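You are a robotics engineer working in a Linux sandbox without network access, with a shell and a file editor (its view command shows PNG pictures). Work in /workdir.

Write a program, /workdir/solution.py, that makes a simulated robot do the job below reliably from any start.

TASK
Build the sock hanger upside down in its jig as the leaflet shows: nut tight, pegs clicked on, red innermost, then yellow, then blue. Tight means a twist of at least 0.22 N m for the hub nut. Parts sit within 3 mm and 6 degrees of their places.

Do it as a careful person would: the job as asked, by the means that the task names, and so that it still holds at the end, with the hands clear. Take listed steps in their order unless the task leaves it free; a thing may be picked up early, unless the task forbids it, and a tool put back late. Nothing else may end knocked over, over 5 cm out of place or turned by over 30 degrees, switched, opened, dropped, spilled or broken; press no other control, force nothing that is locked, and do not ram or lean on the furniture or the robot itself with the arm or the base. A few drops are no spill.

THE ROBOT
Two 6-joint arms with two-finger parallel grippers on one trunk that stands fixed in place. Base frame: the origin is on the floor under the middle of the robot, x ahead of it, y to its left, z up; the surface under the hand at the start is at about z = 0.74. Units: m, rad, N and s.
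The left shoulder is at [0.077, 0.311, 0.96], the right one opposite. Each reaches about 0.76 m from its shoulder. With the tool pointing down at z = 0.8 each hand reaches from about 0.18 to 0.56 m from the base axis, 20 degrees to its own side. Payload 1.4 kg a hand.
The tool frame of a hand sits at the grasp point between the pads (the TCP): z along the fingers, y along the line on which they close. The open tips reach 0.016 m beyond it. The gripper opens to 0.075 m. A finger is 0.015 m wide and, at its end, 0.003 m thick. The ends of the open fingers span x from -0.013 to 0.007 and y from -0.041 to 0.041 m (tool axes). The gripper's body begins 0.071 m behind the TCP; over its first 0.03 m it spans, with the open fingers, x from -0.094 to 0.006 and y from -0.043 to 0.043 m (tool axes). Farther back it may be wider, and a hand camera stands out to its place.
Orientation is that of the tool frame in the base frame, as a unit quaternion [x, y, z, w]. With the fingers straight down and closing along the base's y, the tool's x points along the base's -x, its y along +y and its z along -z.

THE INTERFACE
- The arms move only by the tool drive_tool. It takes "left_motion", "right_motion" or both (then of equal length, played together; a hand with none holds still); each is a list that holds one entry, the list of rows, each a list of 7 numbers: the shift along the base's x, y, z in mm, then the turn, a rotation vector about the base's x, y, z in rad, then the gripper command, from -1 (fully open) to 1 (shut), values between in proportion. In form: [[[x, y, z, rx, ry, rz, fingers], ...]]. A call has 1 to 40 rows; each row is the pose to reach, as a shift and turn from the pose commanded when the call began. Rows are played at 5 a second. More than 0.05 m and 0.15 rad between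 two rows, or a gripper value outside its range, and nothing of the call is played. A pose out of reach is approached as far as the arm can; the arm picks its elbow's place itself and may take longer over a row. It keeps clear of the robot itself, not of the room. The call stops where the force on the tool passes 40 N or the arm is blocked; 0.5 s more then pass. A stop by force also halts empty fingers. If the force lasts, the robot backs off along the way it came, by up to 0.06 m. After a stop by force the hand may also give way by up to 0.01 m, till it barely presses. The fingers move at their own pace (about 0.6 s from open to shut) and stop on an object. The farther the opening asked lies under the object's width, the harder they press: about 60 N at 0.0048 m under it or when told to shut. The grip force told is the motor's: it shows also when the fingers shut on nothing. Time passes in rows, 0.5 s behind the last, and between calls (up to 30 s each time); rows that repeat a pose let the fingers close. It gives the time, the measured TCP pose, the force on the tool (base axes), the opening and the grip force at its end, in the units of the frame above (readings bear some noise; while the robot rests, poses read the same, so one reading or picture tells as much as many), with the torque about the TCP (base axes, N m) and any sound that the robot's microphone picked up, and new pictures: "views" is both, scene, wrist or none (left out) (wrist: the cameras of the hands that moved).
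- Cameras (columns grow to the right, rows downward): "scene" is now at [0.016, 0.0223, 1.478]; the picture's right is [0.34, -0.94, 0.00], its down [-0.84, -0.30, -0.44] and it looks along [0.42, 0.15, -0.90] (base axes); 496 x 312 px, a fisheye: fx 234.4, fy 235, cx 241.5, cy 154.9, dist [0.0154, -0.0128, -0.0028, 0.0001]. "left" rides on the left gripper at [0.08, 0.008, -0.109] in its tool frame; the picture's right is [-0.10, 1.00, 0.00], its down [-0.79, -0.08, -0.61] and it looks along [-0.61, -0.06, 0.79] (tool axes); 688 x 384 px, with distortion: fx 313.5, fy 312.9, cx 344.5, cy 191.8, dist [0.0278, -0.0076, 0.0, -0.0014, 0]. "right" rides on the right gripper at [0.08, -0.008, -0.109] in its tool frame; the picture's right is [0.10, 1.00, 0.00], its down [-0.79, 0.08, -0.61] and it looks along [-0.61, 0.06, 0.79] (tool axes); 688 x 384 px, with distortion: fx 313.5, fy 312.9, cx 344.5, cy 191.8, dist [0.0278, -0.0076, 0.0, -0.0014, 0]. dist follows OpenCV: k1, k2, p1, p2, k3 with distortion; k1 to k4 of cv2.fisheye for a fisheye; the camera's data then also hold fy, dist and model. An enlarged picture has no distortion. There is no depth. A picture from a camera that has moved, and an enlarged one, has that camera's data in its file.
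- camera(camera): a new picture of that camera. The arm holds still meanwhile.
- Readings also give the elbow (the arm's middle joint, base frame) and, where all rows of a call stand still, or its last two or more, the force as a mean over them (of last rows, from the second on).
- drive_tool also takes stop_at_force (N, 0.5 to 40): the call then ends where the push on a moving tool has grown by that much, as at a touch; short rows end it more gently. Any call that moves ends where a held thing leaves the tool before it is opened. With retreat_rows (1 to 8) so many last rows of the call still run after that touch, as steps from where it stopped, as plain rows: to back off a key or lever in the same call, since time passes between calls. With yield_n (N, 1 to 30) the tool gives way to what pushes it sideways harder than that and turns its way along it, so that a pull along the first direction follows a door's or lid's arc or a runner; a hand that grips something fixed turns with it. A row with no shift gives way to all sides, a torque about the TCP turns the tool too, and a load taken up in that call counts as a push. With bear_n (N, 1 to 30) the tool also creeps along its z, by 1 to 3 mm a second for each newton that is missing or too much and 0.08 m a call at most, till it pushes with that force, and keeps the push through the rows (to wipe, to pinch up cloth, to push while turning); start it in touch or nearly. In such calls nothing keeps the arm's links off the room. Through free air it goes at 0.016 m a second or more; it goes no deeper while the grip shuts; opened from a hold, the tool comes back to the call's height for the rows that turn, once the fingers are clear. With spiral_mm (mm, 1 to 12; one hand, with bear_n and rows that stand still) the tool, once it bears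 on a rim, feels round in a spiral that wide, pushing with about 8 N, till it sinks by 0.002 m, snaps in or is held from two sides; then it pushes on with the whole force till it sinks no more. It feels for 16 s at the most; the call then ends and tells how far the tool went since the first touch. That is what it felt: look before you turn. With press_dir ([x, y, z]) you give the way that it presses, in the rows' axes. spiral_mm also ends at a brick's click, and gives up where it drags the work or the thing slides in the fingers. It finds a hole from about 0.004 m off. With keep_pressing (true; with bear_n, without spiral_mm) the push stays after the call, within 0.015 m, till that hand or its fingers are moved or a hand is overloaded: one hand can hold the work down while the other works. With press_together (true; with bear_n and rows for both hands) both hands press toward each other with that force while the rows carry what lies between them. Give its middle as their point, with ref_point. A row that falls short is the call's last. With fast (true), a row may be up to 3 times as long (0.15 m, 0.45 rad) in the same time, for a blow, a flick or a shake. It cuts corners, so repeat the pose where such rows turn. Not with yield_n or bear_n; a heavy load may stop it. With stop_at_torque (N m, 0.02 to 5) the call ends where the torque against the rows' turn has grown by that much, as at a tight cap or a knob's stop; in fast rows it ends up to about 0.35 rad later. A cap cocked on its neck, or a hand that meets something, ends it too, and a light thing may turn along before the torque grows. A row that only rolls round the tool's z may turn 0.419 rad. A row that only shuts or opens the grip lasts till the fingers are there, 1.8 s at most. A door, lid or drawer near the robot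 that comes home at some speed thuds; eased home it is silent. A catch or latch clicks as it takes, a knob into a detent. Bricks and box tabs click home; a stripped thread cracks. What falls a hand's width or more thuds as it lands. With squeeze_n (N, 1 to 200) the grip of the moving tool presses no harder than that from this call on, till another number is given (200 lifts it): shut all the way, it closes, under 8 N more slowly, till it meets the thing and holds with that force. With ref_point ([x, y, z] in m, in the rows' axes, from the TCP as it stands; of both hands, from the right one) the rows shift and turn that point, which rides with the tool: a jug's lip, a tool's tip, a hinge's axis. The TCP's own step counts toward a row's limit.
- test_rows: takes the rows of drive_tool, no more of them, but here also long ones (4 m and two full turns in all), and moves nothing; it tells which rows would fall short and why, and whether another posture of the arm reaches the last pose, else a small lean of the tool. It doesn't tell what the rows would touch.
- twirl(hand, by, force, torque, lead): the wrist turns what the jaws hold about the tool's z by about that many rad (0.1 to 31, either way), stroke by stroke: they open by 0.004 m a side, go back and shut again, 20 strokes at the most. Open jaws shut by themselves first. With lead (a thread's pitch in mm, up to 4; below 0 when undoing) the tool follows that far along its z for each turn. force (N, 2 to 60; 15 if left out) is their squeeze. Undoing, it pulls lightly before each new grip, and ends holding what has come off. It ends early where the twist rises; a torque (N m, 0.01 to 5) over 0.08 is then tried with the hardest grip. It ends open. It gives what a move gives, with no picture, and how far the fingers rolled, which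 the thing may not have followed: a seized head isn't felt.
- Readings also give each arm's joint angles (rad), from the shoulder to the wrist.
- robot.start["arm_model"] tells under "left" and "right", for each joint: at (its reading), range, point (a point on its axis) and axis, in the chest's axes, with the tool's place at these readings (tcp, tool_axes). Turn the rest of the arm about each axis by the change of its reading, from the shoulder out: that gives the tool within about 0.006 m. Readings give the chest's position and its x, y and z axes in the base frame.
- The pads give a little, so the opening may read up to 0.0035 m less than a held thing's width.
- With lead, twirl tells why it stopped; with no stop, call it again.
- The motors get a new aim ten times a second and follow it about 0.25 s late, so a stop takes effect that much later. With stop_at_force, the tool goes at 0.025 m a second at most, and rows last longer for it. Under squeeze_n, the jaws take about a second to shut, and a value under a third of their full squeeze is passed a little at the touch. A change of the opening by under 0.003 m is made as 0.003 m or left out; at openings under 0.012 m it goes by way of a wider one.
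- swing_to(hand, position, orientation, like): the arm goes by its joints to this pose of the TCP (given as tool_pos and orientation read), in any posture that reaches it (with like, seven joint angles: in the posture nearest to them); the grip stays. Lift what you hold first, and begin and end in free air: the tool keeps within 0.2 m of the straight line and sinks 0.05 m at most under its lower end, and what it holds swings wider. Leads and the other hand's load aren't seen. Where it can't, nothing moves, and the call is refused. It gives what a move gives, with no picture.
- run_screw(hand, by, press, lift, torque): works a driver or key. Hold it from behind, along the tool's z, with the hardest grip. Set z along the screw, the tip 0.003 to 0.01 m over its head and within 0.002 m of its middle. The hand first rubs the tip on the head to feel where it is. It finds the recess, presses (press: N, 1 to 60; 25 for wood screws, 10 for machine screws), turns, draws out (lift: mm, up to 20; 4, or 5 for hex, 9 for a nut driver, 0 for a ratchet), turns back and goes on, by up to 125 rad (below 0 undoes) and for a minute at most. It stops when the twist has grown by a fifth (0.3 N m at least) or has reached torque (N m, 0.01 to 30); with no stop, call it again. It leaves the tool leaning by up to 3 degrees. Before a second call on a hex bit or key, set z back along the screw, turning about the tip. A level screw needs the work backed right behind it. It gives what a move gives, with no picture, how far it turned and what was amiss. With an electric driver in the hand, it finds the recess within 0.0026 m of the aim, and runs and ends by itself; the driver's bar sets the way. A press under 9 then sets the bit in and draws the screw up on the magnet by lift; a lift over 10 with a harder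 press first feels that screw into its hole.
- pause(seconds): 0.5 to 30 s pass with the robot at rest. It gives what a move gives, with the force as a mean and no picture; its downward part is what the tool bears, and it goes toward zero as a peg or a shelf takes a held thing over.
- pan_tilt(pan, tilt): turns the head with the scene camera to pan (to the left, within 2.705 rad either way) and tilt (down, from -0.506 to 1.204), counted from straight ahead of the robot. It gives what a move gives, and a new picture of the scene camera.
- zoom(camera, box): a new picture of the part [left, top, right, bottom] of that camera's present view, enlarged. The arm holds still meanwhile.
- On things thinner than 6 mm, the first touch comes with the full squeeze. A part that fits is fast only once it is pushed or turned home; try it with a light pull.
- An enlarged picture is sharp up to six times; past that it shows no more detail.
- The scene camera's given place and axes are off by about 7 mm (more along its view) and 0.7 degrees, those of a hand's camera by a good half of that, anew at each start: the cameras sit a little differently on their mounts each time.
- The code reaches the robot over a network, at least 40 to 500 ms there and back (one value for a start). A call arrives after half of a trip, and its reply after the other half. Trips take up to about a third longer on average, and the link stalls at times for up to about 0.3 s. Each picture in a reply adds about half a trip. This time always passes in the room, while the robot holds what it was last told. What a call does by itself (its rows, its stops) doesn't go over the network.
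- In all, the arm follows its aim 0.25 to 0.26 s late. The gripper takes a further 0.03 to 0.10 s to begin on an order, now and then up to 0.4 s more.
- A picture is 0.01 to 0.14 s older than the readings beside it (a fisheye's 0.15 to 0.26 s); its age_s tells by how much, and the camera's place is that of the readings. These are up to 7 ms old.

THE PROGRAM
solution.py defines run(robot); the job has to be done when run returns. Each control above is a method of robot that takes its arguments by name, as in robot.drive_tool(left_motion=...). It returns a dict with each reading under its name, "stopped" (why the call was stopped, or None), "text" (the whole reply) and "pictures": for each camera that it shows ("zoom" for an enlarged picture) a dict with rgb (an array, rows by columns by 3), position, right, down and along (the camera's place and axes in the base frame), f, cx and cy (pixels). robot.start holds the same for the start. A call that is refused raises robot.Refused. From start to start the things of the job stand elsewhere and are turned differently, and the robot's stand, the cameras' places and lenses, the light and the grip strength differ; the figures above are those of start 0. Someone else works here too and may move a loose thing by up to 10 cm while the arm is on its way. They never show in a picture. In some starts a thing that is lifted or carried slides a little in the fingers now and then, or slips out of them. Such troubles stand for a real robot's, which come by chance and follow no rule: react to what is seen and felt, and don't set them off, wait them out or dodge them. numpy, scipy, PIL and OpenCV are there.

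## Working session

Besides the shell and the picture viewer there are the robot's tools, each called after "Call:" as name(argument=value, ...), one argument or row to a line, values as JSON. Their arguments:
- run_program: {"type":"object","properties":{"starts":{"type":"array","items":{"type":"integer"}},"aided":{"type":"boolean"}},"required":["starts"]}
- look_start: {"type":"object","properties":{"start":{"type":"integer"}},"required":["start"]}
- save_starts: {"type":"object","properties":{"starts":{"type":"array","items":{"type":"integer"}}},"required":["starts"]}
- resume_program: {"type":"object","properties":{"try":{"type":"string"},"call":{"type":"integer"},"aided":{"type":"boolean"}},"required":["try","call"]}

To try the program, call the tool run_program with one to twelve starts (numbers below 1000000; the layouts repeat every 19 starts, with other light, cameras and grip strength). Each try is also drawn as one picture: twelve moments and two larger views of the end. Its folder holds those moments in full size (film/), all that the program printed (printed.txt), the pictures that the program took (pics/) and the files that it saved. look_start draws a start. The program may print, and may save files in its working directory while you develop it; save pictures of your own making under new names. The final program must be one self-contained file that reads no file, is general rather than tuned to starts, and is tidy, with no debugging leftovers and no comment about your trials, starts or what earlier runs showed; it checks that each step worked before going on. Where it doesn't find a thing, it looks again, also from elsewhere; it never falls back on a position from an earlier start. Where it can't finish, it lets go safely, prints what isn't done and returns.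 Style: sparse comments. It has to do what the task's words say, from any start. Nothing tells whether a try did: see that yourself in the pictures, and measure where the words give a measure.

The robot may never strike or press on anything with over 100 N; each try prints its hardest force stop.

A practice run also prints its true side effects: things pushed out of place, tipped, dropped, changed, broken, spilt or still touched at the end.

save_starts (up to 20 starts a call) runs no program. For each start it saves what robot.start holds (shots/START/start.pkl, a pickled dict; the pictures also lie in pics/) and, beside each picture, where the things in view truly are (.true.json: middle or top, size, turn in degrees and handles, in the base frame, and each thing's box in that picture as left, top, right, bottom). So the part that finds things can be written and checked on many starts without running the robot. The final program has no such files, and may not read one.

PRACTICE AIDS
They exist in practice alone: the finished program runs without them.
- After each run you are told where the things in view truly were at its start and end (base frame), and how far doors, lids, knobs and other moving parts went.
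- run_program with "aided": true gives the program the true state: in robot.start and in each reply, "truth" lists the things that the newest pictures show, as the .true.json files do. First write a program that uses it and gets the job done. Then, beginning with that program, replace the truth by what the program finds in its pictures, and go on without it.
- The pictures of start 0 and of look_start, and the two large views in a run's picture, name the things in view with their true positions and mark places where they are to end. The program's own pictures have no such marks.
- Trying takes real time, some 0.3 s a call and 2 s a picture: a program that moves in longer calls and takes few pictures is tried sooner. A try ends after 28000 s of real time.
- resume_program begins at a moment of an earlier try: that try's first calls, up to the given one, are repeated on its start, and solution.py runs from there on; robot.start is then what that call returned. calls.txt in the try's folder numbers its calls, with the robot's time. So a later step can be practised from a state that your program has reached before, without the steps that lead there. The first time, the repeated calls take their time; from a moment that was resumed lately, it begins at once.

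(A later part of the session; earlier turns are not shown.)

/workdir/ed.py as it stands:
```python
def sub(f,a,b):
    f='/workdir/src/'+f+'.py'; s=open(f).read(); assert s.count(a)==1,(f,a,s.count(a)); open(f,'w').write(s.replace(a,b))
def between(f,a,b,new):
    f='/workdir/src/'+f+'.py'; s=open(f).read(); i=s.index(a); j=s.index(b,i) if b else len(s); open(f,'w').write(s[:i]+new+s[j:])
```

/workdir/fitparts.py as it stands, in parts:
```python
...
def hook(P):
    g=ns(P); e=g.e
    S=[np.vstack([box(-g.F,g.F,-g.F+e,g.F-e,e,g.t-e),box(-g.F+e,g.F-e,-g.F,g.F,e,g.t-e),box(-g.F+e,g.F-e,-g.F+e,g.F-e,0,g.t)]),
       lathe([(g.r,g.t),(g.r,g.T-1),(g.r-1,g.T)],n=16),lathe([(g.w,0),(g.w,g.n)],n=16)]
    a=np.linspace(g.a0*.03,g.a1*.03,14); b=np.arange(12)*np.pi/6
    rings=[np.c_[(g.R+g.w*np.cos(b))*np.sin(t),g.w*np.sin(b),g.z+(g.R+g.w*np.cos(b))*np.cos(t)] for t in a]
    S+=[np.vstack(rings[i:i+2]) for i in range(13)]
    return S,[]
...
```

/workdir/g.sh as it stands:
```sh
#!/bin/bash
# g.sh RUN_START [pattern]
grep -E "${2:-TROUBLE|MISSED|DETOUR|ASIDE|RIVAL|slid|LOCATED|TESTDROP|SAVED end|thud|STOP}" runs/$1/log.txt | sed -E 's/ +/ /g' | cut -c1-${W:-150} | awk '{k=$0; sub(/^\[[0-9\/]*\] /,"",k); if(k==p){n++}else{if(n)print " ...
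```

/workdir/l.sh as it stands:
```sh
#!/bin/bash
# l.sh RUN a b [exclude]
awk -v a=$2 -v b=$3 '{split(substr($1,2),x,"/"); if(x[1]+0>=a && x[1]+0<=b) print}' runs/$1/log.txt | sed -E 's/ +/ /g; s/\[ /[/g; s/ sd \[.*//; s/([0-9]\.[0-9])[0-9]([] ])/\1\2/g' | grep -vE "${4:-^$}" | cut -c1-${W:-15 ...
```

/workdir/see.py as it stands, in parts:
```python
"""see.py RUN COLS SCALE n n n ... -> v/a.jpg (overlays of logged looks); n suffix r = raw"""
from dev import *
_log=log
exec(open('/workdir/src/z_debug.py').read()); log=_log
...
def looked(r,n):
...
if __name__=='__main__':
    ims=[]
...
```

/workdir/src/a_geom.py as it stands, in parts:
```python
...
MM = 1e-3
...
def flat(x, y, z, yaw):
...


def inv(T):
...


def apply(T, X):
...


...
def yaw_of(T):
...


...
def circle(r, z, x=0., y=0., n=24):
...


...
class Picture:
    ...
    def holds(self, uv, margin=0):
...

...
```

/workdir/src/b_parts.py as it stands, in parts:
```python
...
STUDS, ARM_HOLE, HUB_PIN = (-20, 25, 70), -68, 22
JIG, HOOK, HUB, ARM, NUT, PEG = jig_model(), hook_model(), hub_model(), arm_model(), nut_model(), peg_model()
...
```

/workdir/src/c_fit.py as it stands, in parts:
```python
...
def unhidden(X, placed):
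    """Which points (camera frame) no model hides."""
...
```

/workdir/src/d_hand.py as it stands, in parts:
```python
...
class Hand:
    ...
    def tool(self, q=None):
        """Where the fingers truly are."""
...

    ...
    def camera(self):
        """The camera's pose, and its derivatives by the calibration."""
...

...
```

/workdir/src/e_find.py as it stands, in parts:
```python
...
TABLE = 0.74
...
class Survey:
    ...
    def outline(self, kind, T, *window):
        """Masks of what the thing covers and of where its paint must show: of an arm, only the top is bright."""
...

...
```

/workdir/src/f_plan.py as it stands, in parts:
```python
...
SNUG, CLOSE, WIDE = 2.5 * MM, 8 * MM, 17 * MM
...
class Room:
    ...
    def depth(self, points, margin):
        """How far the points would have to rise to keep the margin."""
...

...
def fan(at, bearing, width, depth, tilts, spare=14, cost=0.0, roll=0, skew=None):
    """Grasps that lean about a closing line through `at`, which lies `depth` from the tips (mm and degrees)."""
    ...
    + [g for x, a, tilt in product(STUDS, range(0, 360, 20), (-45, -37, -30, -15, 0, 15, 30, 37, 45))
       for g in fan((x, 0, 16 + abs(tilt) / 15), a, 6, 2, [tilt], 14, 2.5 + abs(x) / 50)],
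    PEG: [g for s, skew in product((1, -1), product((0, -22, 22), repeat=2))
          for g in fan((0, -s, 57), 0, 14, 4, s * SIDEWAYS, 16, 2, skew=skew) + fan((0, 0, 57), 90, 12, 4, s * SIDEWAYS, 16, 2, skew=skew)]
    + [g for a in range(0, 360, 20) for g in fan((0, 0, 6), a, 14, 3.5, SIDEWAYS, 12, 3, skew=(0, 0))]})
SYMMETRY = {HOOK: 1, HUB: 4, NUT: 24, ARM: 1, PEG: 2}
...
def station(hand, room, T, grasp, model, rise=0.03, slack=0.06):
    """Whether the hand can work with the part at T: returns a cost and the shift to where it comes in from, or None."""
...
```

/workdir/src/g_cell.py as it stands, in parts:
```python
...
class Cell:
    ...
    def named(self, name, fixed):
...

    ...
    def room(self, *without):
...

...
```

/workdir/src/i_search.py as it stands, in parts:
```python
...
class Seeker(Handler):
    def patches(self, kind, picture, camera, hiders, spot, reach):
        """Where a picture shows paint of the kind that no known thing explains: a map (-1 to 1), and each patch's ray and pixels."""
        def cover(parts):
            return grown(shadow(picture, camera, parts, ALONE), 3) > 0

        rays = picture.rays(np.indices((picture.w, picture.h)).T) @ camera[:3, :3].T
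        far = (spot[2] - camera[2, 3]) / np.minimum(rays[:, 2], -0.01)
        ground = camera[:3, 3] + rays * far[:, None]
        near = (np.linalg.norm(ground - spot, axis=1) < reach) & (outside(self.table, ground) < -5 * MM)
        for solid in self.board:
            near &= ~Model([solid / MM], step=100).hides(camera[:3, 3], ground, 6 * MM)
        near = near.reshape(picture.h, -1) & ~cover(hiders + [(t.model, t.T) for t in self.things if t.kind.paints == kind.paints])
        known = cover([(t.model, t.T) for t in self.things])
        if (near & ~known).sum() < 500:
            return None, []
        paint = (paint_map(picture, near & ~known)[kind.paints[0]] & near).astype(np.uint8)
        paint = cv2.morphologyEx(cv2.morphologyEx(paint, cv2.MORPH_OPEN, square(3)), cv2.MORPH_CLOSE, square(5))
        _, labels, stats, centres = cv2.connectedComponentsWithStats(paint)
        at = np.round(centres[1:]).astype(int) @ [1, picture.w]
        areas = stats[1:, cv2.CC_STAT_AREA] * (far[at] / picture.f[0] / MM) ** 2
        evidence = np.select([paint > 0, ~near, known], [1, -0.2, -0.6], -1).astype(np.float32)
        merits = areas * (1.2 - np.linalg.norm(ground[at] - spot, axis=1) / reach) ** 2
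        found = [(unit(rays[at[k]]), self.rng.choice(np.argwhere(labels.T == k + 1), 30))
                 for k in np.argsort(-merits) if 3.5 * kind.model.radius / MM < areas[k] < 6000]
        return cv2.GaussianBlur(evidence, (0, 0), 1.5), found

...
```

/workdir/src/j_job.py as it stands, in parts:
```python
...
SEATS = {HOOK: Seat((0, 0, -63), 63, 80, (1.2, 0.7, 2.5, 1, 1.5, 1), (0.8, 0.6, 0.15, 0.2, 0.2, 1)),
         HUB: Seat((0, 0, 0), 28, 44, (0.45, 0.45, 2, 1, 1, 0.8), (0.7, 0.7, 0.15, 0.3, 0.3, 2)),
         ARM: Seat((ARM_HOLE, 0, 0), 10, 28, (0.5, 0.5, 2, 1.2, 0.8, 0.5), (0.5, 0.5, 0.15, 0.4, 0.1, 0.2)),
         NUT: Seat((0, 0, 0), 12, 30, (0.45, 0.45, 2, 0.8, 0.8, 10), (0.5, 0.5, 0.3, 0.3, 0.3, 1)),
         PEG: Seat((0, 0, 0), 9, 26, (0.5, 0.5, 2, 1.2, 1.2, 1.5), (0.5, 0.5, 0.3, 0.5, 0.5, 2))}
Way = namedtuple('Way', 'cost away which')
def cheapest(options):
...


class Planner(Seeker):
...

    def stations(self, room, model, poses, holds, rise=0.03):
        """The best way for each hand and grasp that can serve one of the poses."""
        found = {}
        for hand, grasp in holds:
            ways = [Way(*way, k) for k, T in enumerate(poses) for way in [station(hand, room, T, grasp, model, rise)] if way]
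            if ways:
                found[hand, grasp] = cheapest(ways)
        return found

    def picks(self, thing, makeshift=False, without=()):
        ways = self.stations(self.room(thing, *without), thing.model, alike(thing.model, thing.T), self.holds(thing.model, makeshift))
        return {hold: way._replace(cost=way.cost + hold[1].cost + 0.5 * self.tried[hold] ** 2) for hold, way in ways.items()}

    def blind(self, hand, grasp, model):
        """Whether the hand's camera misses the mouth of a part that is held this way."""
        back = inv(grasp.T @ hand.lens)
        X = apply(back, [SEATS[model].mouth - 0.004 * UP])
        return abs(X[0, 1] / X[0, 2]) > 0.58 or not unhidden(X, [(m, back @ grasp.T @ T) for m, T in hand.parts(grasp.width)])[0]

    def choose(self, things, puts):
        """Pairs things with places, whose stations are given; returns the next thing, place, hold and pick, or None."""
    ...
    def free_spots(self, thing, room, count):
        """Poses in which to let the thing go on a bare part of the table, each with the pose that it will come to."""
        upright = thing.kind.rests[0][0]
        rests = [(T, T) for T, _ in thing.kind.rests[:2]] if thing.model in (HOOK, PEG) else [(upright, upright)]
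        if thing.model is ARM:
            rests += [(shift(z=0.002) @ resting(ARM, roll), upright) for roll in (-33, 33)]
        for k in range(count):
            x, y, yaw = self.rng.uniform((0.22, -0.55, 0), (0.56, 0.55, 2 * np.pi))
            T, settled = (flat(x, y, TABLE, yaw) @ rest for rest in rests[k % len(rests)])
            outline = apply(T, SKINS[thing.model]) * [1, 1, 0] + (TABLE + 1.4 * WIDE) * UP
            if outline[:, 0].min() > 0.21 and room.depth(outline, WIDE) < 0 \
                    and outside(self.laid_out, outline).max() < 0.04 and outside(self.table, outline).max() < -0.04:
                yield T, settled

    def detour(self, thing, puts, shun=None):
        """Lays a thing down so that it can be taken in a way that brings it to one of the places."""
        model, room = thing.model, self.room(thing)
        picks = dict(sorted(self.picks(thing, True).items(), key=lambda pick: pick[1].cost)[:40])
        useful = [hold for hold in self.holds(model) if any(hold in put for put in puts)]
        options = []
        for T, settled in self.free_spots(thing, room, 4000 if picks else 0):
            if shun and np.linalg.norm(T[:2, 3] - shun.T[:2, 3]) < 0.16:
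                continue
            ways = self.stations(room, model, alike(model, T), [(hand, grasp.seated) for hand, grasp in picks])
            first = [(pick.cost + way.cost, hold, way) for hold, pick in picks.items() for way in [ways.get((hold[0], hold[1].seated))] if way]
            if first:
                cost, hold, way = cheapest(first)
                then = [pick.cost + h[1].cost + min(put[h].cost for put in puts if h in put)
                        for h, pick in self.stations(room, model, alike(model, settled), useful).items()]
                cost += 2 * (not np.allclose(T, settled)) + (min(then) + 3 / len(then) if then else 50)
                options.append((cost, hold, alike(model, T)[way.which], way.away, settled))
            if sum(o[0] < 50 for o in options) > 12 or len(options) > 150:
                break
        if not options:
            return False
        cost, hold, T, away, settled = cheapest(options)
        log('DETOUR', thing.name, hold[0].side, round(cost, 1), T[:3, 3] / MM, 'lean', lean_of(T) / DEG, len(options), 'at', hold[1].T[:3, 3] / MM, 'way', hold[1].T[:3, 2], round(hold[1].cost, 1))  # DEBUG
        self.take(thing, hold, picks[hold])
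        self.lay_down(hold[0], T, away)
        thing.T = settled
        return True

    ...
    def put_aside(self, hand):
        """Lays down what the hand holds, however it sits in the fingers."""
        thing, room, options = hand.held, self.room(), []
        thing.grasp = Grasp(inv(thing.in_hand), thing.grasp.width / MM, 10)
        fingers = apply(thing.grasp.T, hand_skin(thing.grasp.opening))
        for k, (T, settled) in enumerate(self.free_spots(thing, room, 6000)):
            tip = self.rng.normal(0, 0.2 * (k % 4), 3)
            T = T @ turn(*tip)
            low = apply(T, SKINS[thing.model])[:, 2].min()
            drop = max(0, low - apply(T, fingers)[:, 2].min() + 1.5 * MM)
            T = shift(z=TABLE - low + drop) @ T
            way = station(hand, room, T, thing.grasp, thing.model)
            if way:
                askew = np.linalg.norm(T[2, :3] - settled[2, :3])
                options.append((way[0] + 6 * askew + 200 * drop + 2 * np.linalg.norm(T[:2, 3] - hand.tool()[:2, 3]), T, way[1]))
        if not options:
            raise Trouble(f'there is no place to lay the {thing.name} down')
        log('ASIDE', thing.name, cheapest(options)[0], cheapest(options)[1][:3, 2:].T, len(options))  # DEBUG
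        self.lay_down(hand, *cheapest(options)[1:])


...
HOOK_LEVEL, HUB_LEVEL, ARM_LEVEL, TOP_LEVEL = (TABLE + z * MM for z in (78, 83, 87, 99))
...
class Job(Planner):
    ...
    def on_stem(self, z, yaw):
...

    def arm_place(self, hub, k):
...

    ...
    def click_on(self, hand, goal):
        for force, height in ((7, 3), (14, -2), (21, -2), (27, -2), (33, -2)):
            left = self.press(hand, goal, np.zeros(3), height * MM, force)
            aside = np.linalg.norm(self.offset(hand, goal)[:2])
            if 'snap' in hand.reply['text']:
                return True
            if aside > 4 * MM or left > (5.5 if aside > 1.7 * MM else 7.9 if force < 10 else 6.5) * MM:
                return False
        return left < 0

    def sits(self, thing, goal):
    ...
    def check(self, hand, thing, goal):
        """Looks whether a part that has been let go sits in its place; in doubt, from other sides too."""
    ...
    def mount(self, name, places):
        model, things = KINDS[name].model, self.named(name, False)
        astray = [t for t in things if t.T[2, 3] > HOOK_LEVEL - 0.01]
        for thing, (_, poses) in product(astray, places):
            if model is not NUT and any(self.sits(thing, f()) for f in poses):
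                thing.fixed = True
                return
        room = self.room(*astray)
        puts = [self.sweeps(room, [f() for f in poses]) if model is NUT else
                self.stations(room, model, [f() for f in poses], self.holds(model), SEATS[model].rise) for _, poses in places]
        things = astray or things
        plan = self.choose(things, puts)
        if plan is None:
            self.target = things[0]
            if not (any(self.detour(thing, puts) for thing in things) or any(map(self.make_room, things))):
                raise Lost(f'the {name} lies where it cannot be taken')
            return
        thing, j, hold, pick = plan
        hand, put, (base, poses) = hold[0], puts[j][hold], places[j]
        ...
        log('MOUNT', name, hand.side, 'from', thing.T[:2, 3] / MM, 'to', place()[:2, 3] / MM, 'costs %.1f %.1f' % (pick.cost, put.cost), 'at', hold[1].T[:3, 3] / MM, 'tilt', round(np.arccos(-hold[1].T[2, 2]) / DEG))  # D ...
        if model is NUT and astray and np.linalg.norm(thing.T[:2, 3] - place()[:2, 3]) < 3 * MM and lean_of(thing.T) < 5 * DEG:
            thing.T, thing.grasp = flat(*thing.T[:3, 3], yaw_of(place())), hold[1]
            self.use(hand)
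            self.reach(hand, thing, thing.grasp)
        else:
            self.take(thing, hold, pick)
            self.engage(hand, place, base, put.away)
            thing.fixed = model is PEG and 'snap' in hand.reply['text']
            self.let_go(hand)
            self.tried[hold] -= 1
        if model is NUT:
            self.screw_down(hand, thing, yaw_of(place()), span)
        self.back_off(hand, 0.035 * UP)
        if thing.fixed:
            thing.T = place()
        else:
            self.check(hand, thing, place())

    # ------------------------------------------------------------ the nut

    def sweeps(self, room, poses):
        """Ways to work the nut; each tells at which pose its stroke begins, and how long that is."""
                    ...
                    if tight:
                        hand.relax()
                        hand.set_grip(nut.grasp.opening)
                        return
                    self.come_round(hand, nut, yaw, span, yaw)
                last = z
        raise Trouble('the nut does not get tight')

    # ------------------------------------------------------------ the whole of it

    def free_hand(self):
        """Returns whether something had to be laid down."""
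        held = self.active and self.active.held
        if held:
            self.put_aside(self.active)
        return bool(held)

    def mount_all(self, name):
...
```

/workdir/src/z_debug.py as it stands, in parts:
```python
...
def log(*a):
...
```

View /workdir/v/a.jpg

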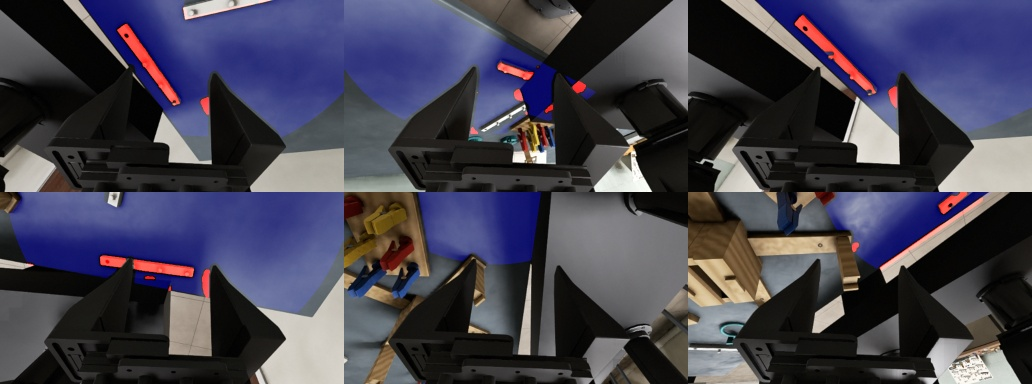

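```bash
cd /workdir && sed -i 's/outside(self.table, ground) < -5 \* MM/outside(self.table, ground) < -8 * MM/' src/i_search.py; ./g.sh 030_start34 "MOUNT|TROUBLE|MISSED|ASIDE|DETOUR" | cut -c1-130 | sed -n 8,50p; echo; ./g.sh 030_start4 "MOUNT|TROUBLE|MISSED|ASIDE|PLACED" | cut -c1-170 | head -50
```

```text
[253/69] MOUNT nut right from [ 367.22 -318.14] to [ 503.15 -103.53] costs 0.1 2.3 at [-0. 1.31 23.41] tilt 8
[259/72] TROUBLE Lost the nut is not where it was
[265/72] MOUNT nut right from [ 340.18 -267.34] to [ 503.15 -103.53] costs 0.6 2.3 at [-0. 3.83 22.74] tilt 23
[393/93] MOUNT red peg right from [ 538.38 -402.41] to [550.08 -54.67] costs 1.0 0.2 at [-4. 0. 62.93] tilt 30
[409/98] MISSED
[427/102] MOUNT red peg right from [ 490.56 -362.19] to [ 452.57 -155.71] costs 0.5 0.3 at [-0. 2.07 62.73] tilt 15
[449/107] MOUNT red peg left from [608.43 95.2 ] to [ 551.93 -153.15] costs 2.5 0.3 at [-6.35 0. 60.87] tilt 52
[476/113] MOUNT red peg left from [621.98 183.44] to [450.55 -56.48] costs 1.0 0.1 at [-4. 0. 62.93] tilt 30
[493/118] MISSED
[511/122] MOUNT yellow peg left from [577.95 190.95] to [420.31 -24.18] costs 0.9 0.2 at [-3.06 0. 63.39] tilt 23
[538/127] MOUNT yellow peg right from [560.79 102.9 ] to [ 422.26 -187.23] costs 2.2 0.2 at [-6.93 0. 60. ] tilt 60
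[569/135] MISSED
[590/141] MOUNT yellow peg right from [ 493.06 -406.84] to [582.6 -22.26] costs 1.0 0.4 at [-4.87 0. 62.35] tilt 38
[636/148] MOUNT yellow peg right from [ 536.03 -359.18] to [ 584.67 -184.43] costs 0.8 0.4 at [-0. 4. 61.93] tilt 30
[662/153] MOUNT blue peg right from [566.25 146.86] to [ 617.41 -215.34] costs 2.9 0.3 at [-0. 6.93 59. ] tilt 60
[664/154] TROUBLE Trouble the blue peg cannot be taken as planned
[664/154] MOUNT blue peg right from [ 487.52 -318.99] to [ 617.41 -215.34] costs 1.3 0.4 at [-5.66 0. 61.66] tilt 45
[690/163] MISSED
[700/167] TROUBLE Trouble the blue peg has slid too far in the fingers
[700/167] ASIDE blue peg 0.3367838697785676 [[ 0. 0. 1. ]
[722/173] MOUNT blue peg right from [ 533.58 -314.7 ] to [ 392.04 -220.2 ] costs 0.3 0.4 at [-0. 1.04 62.93] tilt 8
[745/178] MOUNT blue peg left from [570.19 146.01] to [387.64 6.46] costs 0.7 0.1 at [-3.06 0. 63.39] tilt 23
[765/183] DETOUR blue peg left 2.3 [ 349.02 -127.75 740. ] lean 0.0 16 at [-4. 0. 62.93] way [ 0.5 0. -0.87] 0.7
[783/187] MOUNT blue peg right from [ 349.02 -127.75] to [ 617.38 -215.6 ] costs 0.8 0.4 at [-0. 4.87 61.35] tilt 38
[816/193] TROUBLE Lost the blue peg lies where it cannot be taken
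   x11

[36/12] MOUNT hook left from [312.97 210.2 ] to [469.3 9.39] costs 2.0 0.5 at [ 3.97 -6.87 27.09] tilt 52
[68/21] PLACED hook [ 1.07 0.2 1.27 0.18 -0.02 0.36] 0.66 202 TRUE [0.475, 0.01, 0.803] yaw 139.0 tilt 0 mine [468.2 10. 804.2]
[68/21] MOUNT hub right from [ 497.47 -111.25] to [468.35 9.69] costs 0.5 0.2 at [-3.11 3.11 20.62] tilt 23
[94/30] PLACED hub [-0.7 0.58 -0.2 0.14 0.07 0.17] 0.81 854 TRUE [0.474, 0.01, 0.83] yaw 139.0 tilt 0 mine [467.8 9.3 830.3]
[94/30] MOUNT arm right from [ 552.36 -417.1 ] to [536.67 -48.64] costs 0.9 0.4 at [-17.91 0. 18.31] tilt 38
[121/38] PLACED arm [ 0.2 -0.69 -0.56 0.11 -0.07 -0.04] 0.83 308 TRUE [0.542, -0.049, 0.837] yaw -40.0 tilt 0 mine [536.8 -49.6 836.9]
[121/38] MOUNT arm right from [ 425.82 -362.97] to [526.84 77.44] costs 0.5 0.2 at [-44.5 0. 19.26] tilt 30
[146/46] PLACED arm [ 0.74 -0.26 -0.17 0.02 0.21 0.19] 0.82 298 TRUE [0.536, 0.079, 0.837] yaw 49.0 tilt 0 mine [528. 77.6 837.3]
[146/46] MOUNT arm left from [326.79 407.27] to [410.04 -59.38] costs 1.8 1.3 at [37.09 0. 18.31] tilt 38
[167/52] MISSED
[185/58] PLACED arm [-0.02 -0.47 -0.81 -0.89 -1.13 -0.09] 0.67 314 TRUE [0.415, -0.059, 0.837] yaw -130.0 tilt 0 mine [409.9 -59. 836.7]
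[185/58] MOUNT arm left from [374.36 510.53] to [400.49 67.93] costs 0.2 0.2 at [-34.64 0. 20.56] tilt 15
[209/66] PLACED arm [ 1.34 0.83 -0.16 0.28 0.32 -0.03] 0.73 303 TRUE [0.406, 0.069, 0.837] yaw 139.0 tilt 0 mine [398.5 68.3 837.3]
[209/66] MOUNT nut right from [ 592.95 -495.29] to [468.73 9.48] costs 0.5 2.6 at [-0. 5. 22.16] tilt 30
[370/89] PLACED nut [-1.82 1.29 -0.03 0.09 -0.05 -1.73] 0.76 413 TRUE [0.477, 0.009, 0.849] yaw 116.0 tilt 0 mine [470.6 8.4 849. ]
[370/89] MOUNT red peg right from [ 601.45 -287.7 ] to [423.01 -43.52] costs 0.9 0.2 at [-3.06 0. 63.39] tilt 23
[380/91] TROUBLE Lost test drop
[394/95] MOUNT red peg right from [ 599.62 -298.29] to [423.01 -43.52] costs 1.0 0.1 at [-4. 0. 62.93] tilt 30
[403/97] TROUBLE Lost test drop
[416/101] MOUNT red peg right from [ 589.69 -305.99] to [423.01 -43.52] costs 1.0 0.2 at [-2.07 0. 63.73] tilt 15
[427/103] TROUBLE Lost test drop
[440/107] MOUNT red peg right from [ 561.35 -239.5 ] to [413.64 55.31] costs 0.7 0.2 at [-0. 3.06 62.39] tilt 23
[451/109] TROUBLE Lost test drop
[466/113] MOUNT red peg left from [468.29 249.49] to [515.02 62.22] costs 0.6 0.2 at [-0. 3.06 62.39] tilt 23
[487/118] MOUNT red peg left from [507.6 328.5] to [423.01 -43.52] costs 0.6 0.2 at [-0. 3.06 62.39] tilt 23
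[528/128] MOUNT red peg left from [288.91 178.31] to [413.64 55.31] costs 3.6 0.7 at [ 0. -12.31 61.91] tilt 52
[535/130] TROUBLE Lost the red peg is not where it was
[559/138] MOUNT red peg left from [263.7 99.86] to [413.64 55.31] costs 3.2 0.5 at [ 0. -11.19 63.19] tilt 45
[590/144] TROUBLE Lost the red peg lies where it cannot be taken
   x3
[703/173] MOUNT red peg right from [ 434.38 -401.36] to [521.14 -36.44] costs 3.8 0.1 at [-0. 13.26 60.5 ] tilt 60
[726/179] MOUNT yellow peg right from [ 530.96 -465.19] to [557.49 -67.27] costs 0.7 0.4 at [-0. 4. 61.93] tilt 30
[750/185] MOUNT yellow peg right from [ 371.28 -313.71] to [394.81 -78.95] costs 0.1 0.5 at [-0. 0. 63.] tilt 0
[779/190] MOUNT yellow peg left from [427.63 269.14] to [544.77 95.84] costs 0.5 0.4 at [-0. 4. 61.93] tilt 30
[805/195] MOUNT yellow peg left from [466.24 349.05] to [380.09 85.47] costs 0.2 0.5 at [-0. 1.04 62.93] tilt 8
[829/200] MISSED
   x5
[897/216] PLACED yellow peg [-0.23 0.18 -0.24 0.33 0.42 -1.34] 0.13 339 TRUE [0.424, 0.054, 0.876] yaw -41.0 tilt 0 mine [379.2 85.4 876.1]
[900/218] PLACED yellow peg [ 0.21 0.53 -1.88 -3.52 2.12 3.24] 0.51 246 TRUE [0.424, 0.054, 0.876] yaw -41.0 tilt 0 mine [376.3 84.1 874.4]
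[900/218] MOUNT blue peg left from [447.28 308.95] to [573.42 130.93] costs 0.7 0.4 at [-0. 4. 61.93] tilt 30
[917/223] MISSED
[932/227] MOUNT blue peg left from [486.83 290.32] to [344.76 114.2 ] costs 0.2 0.5 at [-0. 1.04 62.93] tilt 8
[950/232] MISSED
   x4
[986/242] ASIDE blue peg 0.2823118542242645 [[0. 0. 1. ]
```

```bash
cd /workdir && cat > miss.py <<'E'
import sys,re,glob,collections
tot=collections.defaultdict(collections.Counter)
for r in sys.argv[1:]:
  for f in sorted(glob.glob(f'runs/{r}*/log.txt')):
    cur=None; out=[]
    for l in list(open(f))+['] MOUNT end end']:
        if 'MOUNT' in l:
            if cur and cur[2]:
                tot[cur[0]][min(cur[1],4)]+=1
                if cur[1]: out.append(f'{cur[0]}@{cur[3]}x{cur[1]}')
            w=l.split('MOUNT')[1].split(); cur=[w[0],0,0,l[1:].split('/')[0]]
        elif 'MISSED' in l: cur[1]+=1
        elif ' sunk' in l: cur[2]=1
    print(f.split('/')[1],' '.join(out))
for k,v in tot.items(): print(k,[v[i] for i in range(5)])
E
python3 miss.py 028 029 030; ./l.sh 030_start4 805 850 "TEXT|held|CREPT" | cut -c1-140 | sed -n 8,40p
```

```text
028_start17 hook@97x1
028_start18 
028_start19 red@446x9 yellow@621x1
028_start21 
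028_start22 arm@209x12 arm@489x12 arm@830x12 arm@1120x12 arm@1476x12 arm@1739x12 arm@2136x12 arm@2479x12 arm@2639x6
028_start24 
028_start26 arm@140x1
028_start27 red@383x1 yellow@581x1
028_start32 arm@150x4
028_start33 
028_start34 
028_start39 
030_start0 
030_start1 nut@299x1
030_start17 hook@38x7
030_start18 
030_start2 
030_start21 arm@170x1 blue@643x6
030_start22 yellow@478x5
030_start24 
030_start32 red@411x12 red@903x1
030_start33 arm@154x1 arm@266x2 red@558x3 red@711x2 yellow@798x1 yellow@895x1
030_start34 red@393x1 red@476x1 yellow@538x1 blue@664x1
030_start4 arm@146x1 yellow@805x6 blue@900x1 blue@932x5
hook [21, 1, 0, 0, 1]
hub [20, 0, 0, 0, 0]
arm [67, 4, 1, 0, 10]
nut [13, 1, 0, 0, 0]
red [49, 4, 1, 1, 2]
yellow [43, 5, 0, 0, 2]
blue [39, 2, 0, 0, 2]
[817/197] look [0.6 0.3 -0.6 -0.0 -0.0 0.0] 0.76/128 0.65/1047 0.78/121 0 [0.0 0.1 -0.0 -0.1 0.0 0.0]
[818/198] aim [5.7 -0.1 11.7 -0.5 -0.4 0.1] -> [-0.2 0.2 0.7 -0.1 0.0 -0.1] 0
[820/198] look [-0.1 -0.8 -0.5 0.2 -0.0 0.0] 0.73/415 0.60/1602 0.75/324 2 [0.1 -0.1 -0.0 -0.5 0.0 0.0]
[823/200] aim [-0.3 1.9 2.6 0.0 -0.0 -0.4] -> [0.0 -0.2 -0.5 0.3 -0.5 -0.2 ] 3
[824/200] sunk [0.0 -0.1 7.4 0.4 -1.3 -0.2] [-5.5 3.8 2.6]
[825/200] pressed 7 [0.2 -0.0 6.5 0.0 0.2 0.4] [5.2 -4.1 7.5]
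[826/200] pressed 14 [0.9 -0.2 4.6 -0.0 0.1 -0.6] [1. -1. 21.3]
[827/200] pressed 21 [3.6 0.4 -0.0 0.0 -0.5 -0.0] [1.5 -0.6 26.7]
[828/200] pressed 27 [3.8 0.6 -0.7 0.0 -0.6 -0.0] [0. 0.1 26.2]
[829/200] pressed 33 [4.4 0.5 -1.8 0.1 -0.8 -0.0] [0.1 1.1 32.6]
[829/200] MISSED
[833/200] look [0.0 0.8 0.2 0.0 0.1 -0.1] 0.73/451 0.58/1616 0.75/313 2 [-0.0 0.0 -0.0 -0.3 0.0 0.0]
[834/202] aim [6.6 -0.9 13.8 -1.1 -0.0 0.3] -> [-0.4 0.3 0.7 -0.3 0.1 -0.2] 0
[836/202] look [-0.0 -0.7 -0.5 0.0 -0.1 0.0] 0.74/422 0.59/1633 0.75/324 2 [0.0 -0.1 -0.0 -0.0 0. -0. ]
[837/204] aim [-0.7 0.9 3.0 -1.1 0.1 -0.1] -> [-0.2 -0.0 1.1 -0. 0. -0.5] 1
[838/204] sunk [0.1 0.2 7.6 0.3 -0.9 -0.6] [-5.3 4.1 2.3]
[839/204] pressed 7 [0.4 -0.0 7.1 -0.0 0.2 0.1] [6.1 -3.3 9.6]
[840/204] pressed 14 [1.1 0.1 5.1 -0.0 -0.0 0.0] [1.3 0.4 22.7]
[841/204] pressed 21 [3.7 1.0 1.6 0.0 -0.6 0.0] [0.6 0. 27.3]
[842/204] pressed 27 [4.6 1.1 -0.7 0.0 -1.0 -0.0] [1.6 -0.5 33. ]
[842/204] MISSED
[844/204] aim [7.6 2.8 -0.5 0.2 -0.7 -0.0] -> [0.1 1.1 0.7 0.1 0.1 -0.0] 0
[846/204] look [0.0 0.3 0.3 -0. 0.0 -0.0] 0.73/443 0.58/1614 0.76/318 2 [0.0 0.1 -0.0 -0.1 0.0 0.0]
```

```bash
cd /workdir && ./g.sh 030_start22 "PLACED|MOUNT yel" | cut -c1-170 | head -9; ./l.sh 030_start22 486 570 "TEXT|held|CREPT|aim|sunk" | cut -c1-130 | head -44
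```

```text
[62/20] PLACED hook [ 0.28 0.26 2.2 -0.69 -0.12 0.29] 0.64 187 TRUE [0.461, 0.018, 0.803] yaw -48.0 tilt 0 mine [468.4 10.6 805.1]
[90/29] PLACED hub [-2. 0.22 -0.24 0.11 0.1 0.1 ] 0.8 870 TRUE [0.459, 0.017, 0.83] yaw -48.0 tilt 0 mine [466.4 10.9 830.3]
[153/47] PLACED arm [-0.16 -0.89 0.77 0.13 -0.13 -0.01] 0.79 370 TRUE [0.527, 0.076, 0.837] yaw 41.0 tilt 0 mine [535.9 69.3 838.3]
[185/55] PLACED arm [-0.12 0.1 -1.02 -0.32 0.51 -0.28] 0.79 243 TRUE [0.392, -0.044, 0.837] yaw -138.0 tilt 0 mine [398.8 -48.8 836.5]
[234/66] PLACED arm [ 1.09 -0.1 0.47 0.28 -0.08 0.1 ] 0.79 289 TRUE [0.399, 0.085, 0.837] yaw 131.0 tilt 0 mine [407.3 80.1 838. ]
[259/74] PLACED arm [ 0.93 0.1 -0.04 0.09 0.46 -0.06] 0.8 307 TRUE [0.521, -0.051, 0.837] yaw -48.0 tilt 0 mine [527.6 -56.8 837.5]
[386/95] PLACED nut [-1.63 0.45 -0.08 0.26 -0.02 -1.18] 0.75 432 TRUE [0.461, 0.017, 0.849] yaw -151.0 tilt 0 mine [468.2 10.7 848.9]
[478/115] MOUNT yellow peg right from [ 512.32 -259.68] to [543.09 -76.37] costs 0.8 0.4 at [-0. 4. 61.93] tilt 30
[561/132] MOUNT yellow peg right from [ 462.22 -298.05] to [380.07 -64.72] costs 0.6 0.1 at [-3.06 0. 63.39] tilt 23
[487/117] look [0.1 0.7 -0.7 -0.0 -0.0 0.0] 0.86/140 0.78/602 0.75/146 0 [0.1 0.1 0.0 0.0 -0.0 0.0]
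[492/118] look [0.2 -0.0 -0.1 0.0 -0.0 -0.0] 0.78/485 0.73/979 0.79/419 0 [0.1 0.1 -0.0 0.2 -0.0 0.0]
[496/120] pressed 7 [1.1 0.9 6.1 -0.0 -0.1 -0.2 ] [9.5 2.4 9.6]
[497/120] pressed 14 [0.8 2.4 3.2 0.1 -0.1 -0.0] [0.5 0.5 21. ]
[498/120] pressed 21 [1.3 6.1 -3.5 1.2 -0.3 -0.1] [-6. -2.8 23.1]
[498/120] MISSED
[502/120] look [-1. 0.4 -1.2 0.0 -0.1 -0.0] 0.81/467 0.73/979 0.80/419 0 [0.2 0.0 -0.0 0.1 0.0 0.0]
[506/122] look [0.4 0.1 -0.2 0.0 0.0 0.0] 0.81/492 0.72/989 0.79/419 0 [0.0 0.0 -0.0 0.0 -0. 0.0]
[513/124] pressed 7 [-0.2 1.7 6.9 0.0 -0.1 -0.1] [9.1 3.4 11.2]
[513/124] MISSED
[518/124] look [0.1 0.5 -0.3 0.0 0.0 -0.0] 0.83/496 0.72/991 0.79/420 0 [-0.0 0.0 -0.0 0.1 0. -0.0]
[523/126] pressed 7 [-1.3 -0.1 8.3 -0.3 0.1 -0.4] [9.5 1.7 9.9]
[523/126] MISSED
[528/126] look [-0.3 0.2 -0.4 0.0 -0.0 -0.0] 0.81/501 0.72/948 0.80/420 0 [0.0 0.1 -0.0 0.0 -0. 0.0]
[532/128] pressed 7 [-0.1 -0.6 8.2 -0.6 -0.0 -0. ] [7.4 2.8 9.5]
[532/128] MISSED
[537/128] look [-0.1 0.3 -0.6 0.0 -0.0 -0.0] 0.81/488 0.72/987 0.79/420 0 [-0.0 0.1 -0.0 0.0 -0.0 0.0]
[545/130] pressed 7 [-0.0 1.6 7.2 0.0 -0.0 -0.1] [8.7 4.2 9.8]
[546/130] pressed 14 [0.8 3.6 3.5 0.3 -0.0 -0.0] [1.6 1. 21.4]
[547/130] pressed 21 [1.4 6.2 -1.4 1.0 -0.2 -0.0] [-1.3 0. 24.5]
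[547/130] MISSED
[552/130] look [0.1 0.2 -0.3 0.0 -0.1 0.0] 0.82/481 0.71/980 0.78/422 0 [-0.0 0.3 -0.0 0.0 -0.0 0.1]
[557/132] pressed 7 [0.2 2.5 4.9 0.5 -0.0 -0.1] [7.5 3.3 8.5]
[558/132] pressed 14 [-0.3 3.7 -1.9 0.6 0.1 -0.1] [4.2 2.4 18.3]
[561/132] SAVED 561 call 561 sim 1185.5 real 2948 cpu 111
[561/132] MOUNT yellow peg right from [462.2 -298.0] to [380.0 -64.7] costs 0.6 0.1 at [-3.0 0. 63.3] tilt 23
[563/132] look [0.0 0.3 0.0 -0.0 0.0 0.0] 0.82/362 0.77/247 0 [-0.3 -0.5 -0.0 -0.0 0.0 -0.0]
[564/133] down [0.7 -0.2 0.1 0.0 0.3 0.0]
[565/133] look [0.1 0.0 -0.2 0.0 0.0 -0.0] 0.79/468 0.79/185 0 [0.1 0.2 -0.1 -0.0 -0.0 0.0]
[565/134] at grasp [1.1 -0.3 -0.1 0. 0.4 0.1 ] 0
[566/134] gripped 11.2 [-1.1 0. 0.1 -0. -0.4 -0. ]
[569/134] look [-0.2 0.1 -0.5 -0.0 -0.1 0.0] 0.73/72 0.74/816 0.78/84 0 [-0.0 0.2 0. -0.0 -0. -0.0]
```

```bash
cd /workdir && grep -c "snap" runs/0{27,28,30}*/log.txt | awk -F: '{s+=$2} END{print s, "snaps"}'; grep "PLACED .* peg" runs/0{2[0-9],30}*/log.txt | cut -c1-130; grep -h -B1 -A1 "snap" runs/0{27,28,30}*/log.txt | grep -A1 snap | grep -v snap | grep -v '^--' | awk '{print $2,$3}' | sort | uniq -c; ./l.sh 030_start34 676 700 "TEXT|CREPT" | cut -c1-140;  python3 see.py 030_start34 2 0.7 159 161 163 167
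```

```text
160 snaps
runs/026_start11/log.txt:[395/17]   PLACED red peg [ 0.17  1.24  1.83 -0.62 -0.34  0.06] 0.79 TRUE [0.462, 0.024, 0.876] yaw -140.
runs/026_start11/log.txt:[436/32]   PLACED red peg [-0.07  0.52  1.1  -0.2  -0.04  0.05] 0.75 TRUE [0.363, 0.033, 0.876] yaw 131.0
runs/026_start11/log.txt:[491/49]   PLACED red peg [-0.34  0.74  1.01  0.29 -0.01 -0.08] 0.75 TRUE [0.354, -0.065, 0.876] yaw 41.0
runs/026_start11/log.txt:[552/66]   PLACED red peg [ 0.38  0.91  1.72 -0.58  0.11  0.21] 0.78 TRUE [0.461, 0.024, 0.876] yaw -140.
runs/027_start14/log.txt:[705/146]   PLACED red peg [-0.25 -1.19  2.5  -1.6   2.37  0.06] 0.17 420 TRUE [0.482, -0.05, 0.876] yaw 
runs/030_start4/log.txt:[897/216]   PLACED yellow peg [-0.23  0.18 -0.24  0.33  0.42 -1.34] 0.13 339 TRUE [0.424, 0.054, 0.876] ya
runs/030_start4/log.txt:[900/218]   PLACED yellow peg [ 0.21  0.53 -1.88 -3.52  2.12  3.24] 0.51 246 TRUE [0.424, 0.054, 0.876] ya
      1 STOP stopped
    150 pressed 14
      8 pressed 21
      1 pressed 27
[676/157] slid? 24 0.5 0.36
[676/157] look [0.0 -0.0 -0.0 -0.0 0.0 -0. ] 0.93/19 0.55/206 0.76/48 11 [-0. -0.2 0. 0.0 -0. -0.0]
[676/159] held [-3.9 -0.2 0.0 -0.2 1.6 0. ]
[681/159] aim [-3.7 -0.8 0.5 -0.2 1.9 0.2] -> [-0.3 0.2 -1.4 -0.4 0.9 -0.6] 5
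[683/159] slid? 24 0.0 0.08
[683/159] look [1.0 -0.0 -1.8 -0. 0.2 0. ] 0.00/0 0.71/127 0.80/25 1 [0. 0. 0. 0. 0. 0.]
[683/161] held [-0.0 -0. -0. 0.0 -0. 0. ]
[684/161] aim [-2.2 1.7 -1.4 -0.4 0.8 -0.4] -> [-0.1 0.1 -0.5 -0.4 0.4 -1.2] 1
[686/161] slid? 24 0.0 0.09
[686/161] look [0.1 0.1 -0.0 -0.0 0.0 -0. ] 0.00/0 0.74/124 0.81/25 0 [0. 0. 0. 0. 0. 0.]
[686/163] held [-0.1 -0.0 0.0 0.0 0. 0.0]
[686/163] aim [-0.3 0.3 -0.3 -0.4 0.3 -1.2] -> [-0.3 0.3 -0.3 -0.4 0.3 -1.2] 0
[687/163] sunk [-0.2 0.1 7.7 -1.0 0.3 -1.2 ] [-3.1 -0.3 2.3]
[688/163] pressed 7 [-1.3 0.5 6.0 -0.1 -0.0 0.3] [9.6 4.6 7.9]
[689/163] pressed 14 [-2.1 -0.3 1.1 -0.2 0. 0.2] [0.7 1.6 20.4]
[690/163] pressed 21 [-4.2 -2.8 -5.0 -1.1 0.6 0.4] [-7.9 -1.7 23.5]
[690/163] MISSED
[694/163] look [-1.0 1. -0.7 0.0 -0.1 -0.0] 0.75/77 0.65/495 0.86/268 1 [0.1 0.0 0.0 -0.0 -0.0 0.0]
[694/165] held [4.7 0.6 0.4 0.4 -3.6 0.1]
[698/165] aim [-25.3 -30.5 3.0 0.0 -3.0 -0.7] -> [-1.1 -0.4 -3.7 -0.8 -0.0 0.8] 3
[700/165] slid? 24 0.5 0.41
[700/165] look [0.0 0.3 -1.3 -0.0 -0. -0.0] 0.86/27 0.62/402 0.72/90 0 [0.0 0.0 -0. -0. 0. 0.0]
[700/167] held [13.5 0.7 2.1 0.5 -10.8 -0.0]
[700/167] TROUBLE Trouble the blue peg has slid too far in the fingers
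[700/167] SAVED 700 call 700 sim 1366.8 real 3779 cpu 145
[700/167] ASIDE blue peg 0.3367838697785676 [[0. 0. 1. ]
```

View /workdir/v/a.jpg

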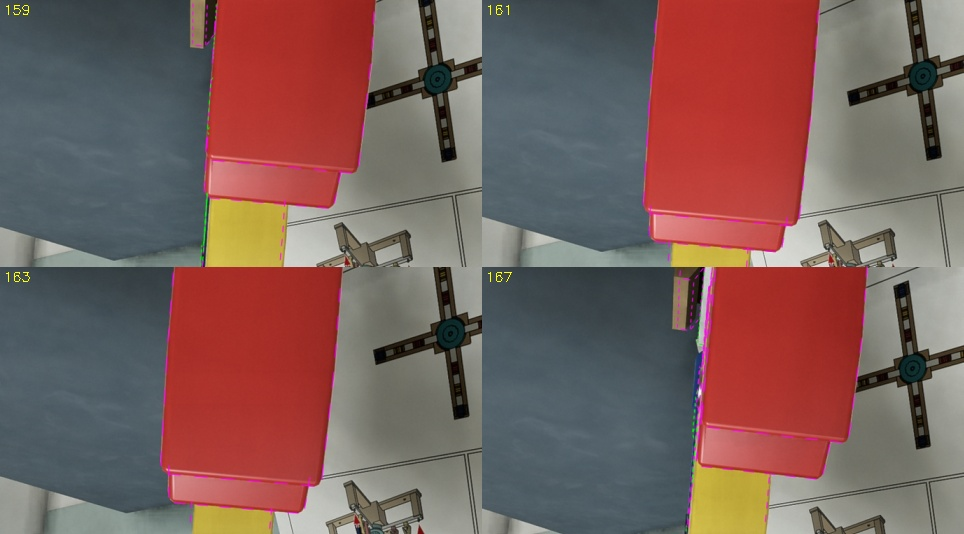

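```bash
cd /workdir && cat > /tmp/e.py <<'E'
from ed import *
between('j_job','    def stations(self','    def picks','''    def stations(self, room, model, poses, holds, rise=0.03):
        """The best way for each hand and grasp that can serve one of the poses."""
        found = {}
        for hand, grasp in holds:
            ways = [Way(way[0] + 12 * self.screened(T, T @ grasp.T @ hand.lens), way[1], k)
                    for k, T in enumerate(poses) for way in [station(hand, room, T, grasp, model, rise)] if way]
            if ways:
                found[hand, grasp] = cheapest(ways)
        return found

    def screened(self, T, camera):
        """How much of a part's foot the pegs on the hanger hide from a camera."""
        marks = apply(inv(camera) @ T, np.vstack([circle(9, z, n=6) for z in (5, 25)]) * MM)
        return 1 - unhidden(marks, [(PEG, inv(camera) @ t.T) for t in self.things if t.fixed and t.model is PEG]).mean()

    def puts(self, room, model, poses):
        ways = self.stations(room, model, poses, self.holds(model), SEATS[model].rise)
        return {hold: way for hold, way in ways.items() if way.cost < cheapest(ways.values()).cost + 5}

''')
sub('j_job','''        puts = [self.sweeps(room, [f() for f in poses]) if model is NUT else
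                self.stations(room, model, [f() for f in poses], self.holds(model), SEATS[model].rise) for _, poses in places]
''','''        goals = [[f() for f in poses] for _, poses in places]
        puts = [self.sweeps(room, poses) if model is NUT else self.puts(room, model, poses) for poses in goals]
''')
sub('j_job','''each with the pose that it will come to."""''','''each with the pose that it will come to and a cost."""''')
sub('j_job','''                yield T, settled
''','''                around = circle(thing.model.radius + 0.04, TABLE + 0.028, *outline.mean(0)[:2], 12)
                yield T, settled, 5 * np.mean([room.depth(X[None], WIDE) > 0 for X in around])
''')
sub('j_job','for T, settled in self.free_spots(thing, room, 4000 if picks else 0):','for T, settled, crowding in self.free_spots(thing, room, 4000 if picks else 0):')
sub('j_job','cost += 2 * (not np.allclose(T, settled))','cost += crowding + 2 * (not np.allclose(T, settled))')
sub('j_job','for k, (T, settled) in enumerate(','for k, (T, settled, crowding) in enumerate(')
sub('j_job','''                askew = np.linalg.norm(T[2, :3] - settled[2, :3])
                options.append((way[0] + 6 * askew + 200 * drop + 2 * np.linalg.norm(T[:2, 3] - hand.tool()[:2, 3]), T, way[1]))''','''                askew, far = np.linalg.norm(T[2, :3] - settled[2, :3]), np.linalg.norm(T[:2, 3] - hand.tool()[:2, 3])
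                options.append((way[0] + crowding + 6 * askew + 200 * drop + 2 * far, T, way[1]))''')
sub('j_job','''(7.9 if force < 10 else 6.5) * MM:
                return False
        return left < 0
'''[1:],'''7.9 if force < 10 else 6.5) * MM:
                break
        return False
''')
sub('j_job',"thing.fixed = model is PEG and 'snap' in hand.reply['text']","thing.fixed = model is PEG")
sub('j_job','''            self.check(hand, thing, place())

''','''            self.check(hand, thing, place())
        if model is NUT:
            self.line_up(thing)

''')
sub('j_job','''    # ------------------------------------------------------------ the whole of it
''','''    def line_up(self, nut):
        """Tightening shifts the hanger within the play of its jig; the nut shows where it has come to."""
        (hook,), (hub,) = self.named('hook', True), self.named('hub', True)
        hook.T = flat(*nut.T[:2, 3], HOOK_LEVEL, yaw_of(hook.T))
        hub.T = self.on_stem(HUB_LEVEL, yaw_of(self.jig.T))
        for k, arm in enumerate(self.named('arm', True)):
            arm.T = self.arm_place(hub, k)

    # ------------------------------------------------------------ the whole of it
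''')
sub('j_job','(0.5, 0.5, 0.15, 0.4, 0.1, 0.2)),','(0.5, 0.6, 0.15, 0.4, 0.1, 0.3)),')
sub('f_plan','''[tilt], 14, 2.5 + abs(x) / 50)],
''','''[tilt], 14, 2.5 + abs(x) / 50)]
    + [g for x, a, z in product(STUDS, (0, 180), (19, 22.5))
       for g in fan((x, 0, z), a, 6, 2.5, (-90, -75, -60, 60, 75, 90), 14, abs(x) / 50 + (z - 19) / 4)],
''')
E
python3 - < /tmp/e.py && python3 build.py && grep -n "def unhidden" -A12 src/c_fit.py; cat feas.py; ./g.sh 030_start0 "MOUNT|TROUBLE|MISSED|ASIDE|DETOUR|LOCATED|SAVED" | cut -c1-150 | tail -n +7 | head -24
```

```text
36:def unhidden(X, placed):
37-    """Which points (camera frame) no model hides."""
38-    free = np.ones(len(X), bool)
39-    ray, far = unit(X), np.linalg.norm(X, axis=1)
40-    for model, T in placed:
41-        c = apply(T, model.centre)
42-        near = free & (np.linalg.norm(np.cross(ray, c), axis=1) < model.radius) & (far > ray @ c - model.radius)
43-        if near.any():
44-            back = inv(T)
45-            free[near] = ~model.hides(back[:3, 3], apply(back, X[near]))
46-    return free
47-
48-
"""Dry run of the planner with an ideal robot (no vision)."""
from dev import *
import dev,traceback
np.set_printoptions(precision=1)
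V='-v' in sys.argv
def dry(d):
    c,_=offline(d); out=[]; rows=[0]
    def lg(*a):
        if V: print(*a)
        if a[0]=='MOUNT': out.append(f"{a[1][0]}:{a[2][0]}{a[-1]}")
        if a[0] in('DETOUR','TROUBLE'): out.append('<'+' '.join(map(str,a))+'>')
    dev.log=lg; dev.mishap=lambda *a:0; dev.truth=lambda *a:''; dev.save=lambda *a:0; c.robot.calls=0; c.robot.Refused=KeyError
    def play(s,aims,**o):
        rows[0]+=len(aims)+4; s.before=s.q; s.aim=aims[-1]; s.q=np.clip(aims[-1],s.chain.low,s.chain.high)
        s.opening=(1-s.grip)/2*FULL_OPEN if s.grip<1 else s.w; s.reply={'text':'snap'}
    Hand.rest_here=lambda s:0; Hand.play=play; Hand.pressing=lambda s,*a:np.zeros(6)
    for h in c.hands: h.lead[:]=0
    def look(hand,subjects,movers,close=None,rough=False):
        for b in subjects: b.match,b.seen,b.post=1,100,b.cov*.1
    c.look=look; c.find_loose=lambda *a:0; c.survey_again=lambda *a:c.use(None)
    pick=c.pick
    def pk(h,t,g): h.w=g.width; pick(h,t,g)
    c.pick=pk
    def sd(hand,nut,yaw,span):
        nut.T=c.on_stem(TOP_LEVEL,0); c.arc(hand,nut,(yaw,yaw-span)); out.append(f'span{span/DEG:.0f}')
    c.screw_down=sd
    return c,out,rows
if __name__=='__main__':
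  print({k:len(GRASPS[m]) for k,m in dict(hook=HOOK,hub=HUB,nut=NUT,arm=ARM,peg=PEG).items()})
  for d in sys.argv[1:]:
    if d=='-v': continue
    t0=time.time(); c,out,rows=dry(d)
    try:
        for n in PARTS: c.mount_all(n)
    except (Trouble,Hopeless) as e: out.append('FAILED '+str(e))
    print(d[9:],' '.join(out)[:700],'sim',rows[0]//5,'cpu',round(time.time()-t0),flush=True)
[121/33] TROUBLE Lost test drop
[121/33] SAVED 121 call 121 sim 240.6 real 400 cpu 34
[127/33] MOUNT arm left from [585.83 272.18] to [ 542.57 -135.05] costs 1.2 0.4 at [-47.19 0. 17.19] tilt 45
[156/41] SAVED 156 call 156 sim 305.7 real 513 cpu 44
[156/41] MOUNT arm right from [ 464.93 -591.79] to [ 416. -142.01] costs 0.4 0.2 at [-36.3 0. 20.89] tilt 8
[191/51] SAVED 191 call 191 sim 373.9 real 646 cpu 50
[191/51] MOUNT arm right from [ 444.71 -456.49] to [405.9 -13.68] costs 0.2 0.3 at [-38. 0. 21.] tilt 0
[201/54] TROUBLE Lost the arm slipped out of the fingers
[201/54] SAVED 201 call 201 sim 392.5 real 676 cpu 53
[207/54] MOUNT arm right from [ 436.2 -531.66] to [405.9 -13.68] costs 0.2 0.3 at [-34.64 0. 20.56] tilt 15
[215/57] TROUBLE Lost the arm is not where it was
[215/57] SAVED 215 call 215 sim 418.6 real 717 cpu 59
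[228/61] LOCATED arm 0.79 [ 435.69 -533.22 748.12] up [-0. 1. 0.] rest True [0.79 0.6 0.59 0.58 0.57 0.56 0.5 0.4 ]
[228/61] DETOUR arm left 1.0 [320.64 146.86 740. ] lean 0.0 17 at [-38. 0. 21.] way [ 0. 0. -1.] 0.0
[234/63] TROUBLE Lost the arm is not where it was
[234/63] SAVED 234 call 234 sim 472.6 real 803 cpu 81
[240/63] DETOUR arm left 1.5 [342.61 237.12 740. ] lean 0.0 20 at [-39.7 0. 20.89] way [ 0.13 0. -0.99] 0.0
[258/68] SAVED 258 call 258 sim 538.7 real 945 cpu 109
[258/68] MOUNT arm left from [342.61 237.12] to [405.9 -13.68] costs 0.7 0.2 at [-33.03 0. 20.01] tilt 23
[284/76] SAVED 284 call 284 sim 586.3 real 1041 cpu 113
[284/76] TROUBLE Lost the arm lies where it cannot be taken
[284/76] SAVED 284 call 284 sim 586.3 real 1043 cpu 115
[290/76] TROUBLE Lost the arm lies where it cannot be taken
[290/76] SAVED 290 call 290 sim 596.9 real 1061 cpu 118
```

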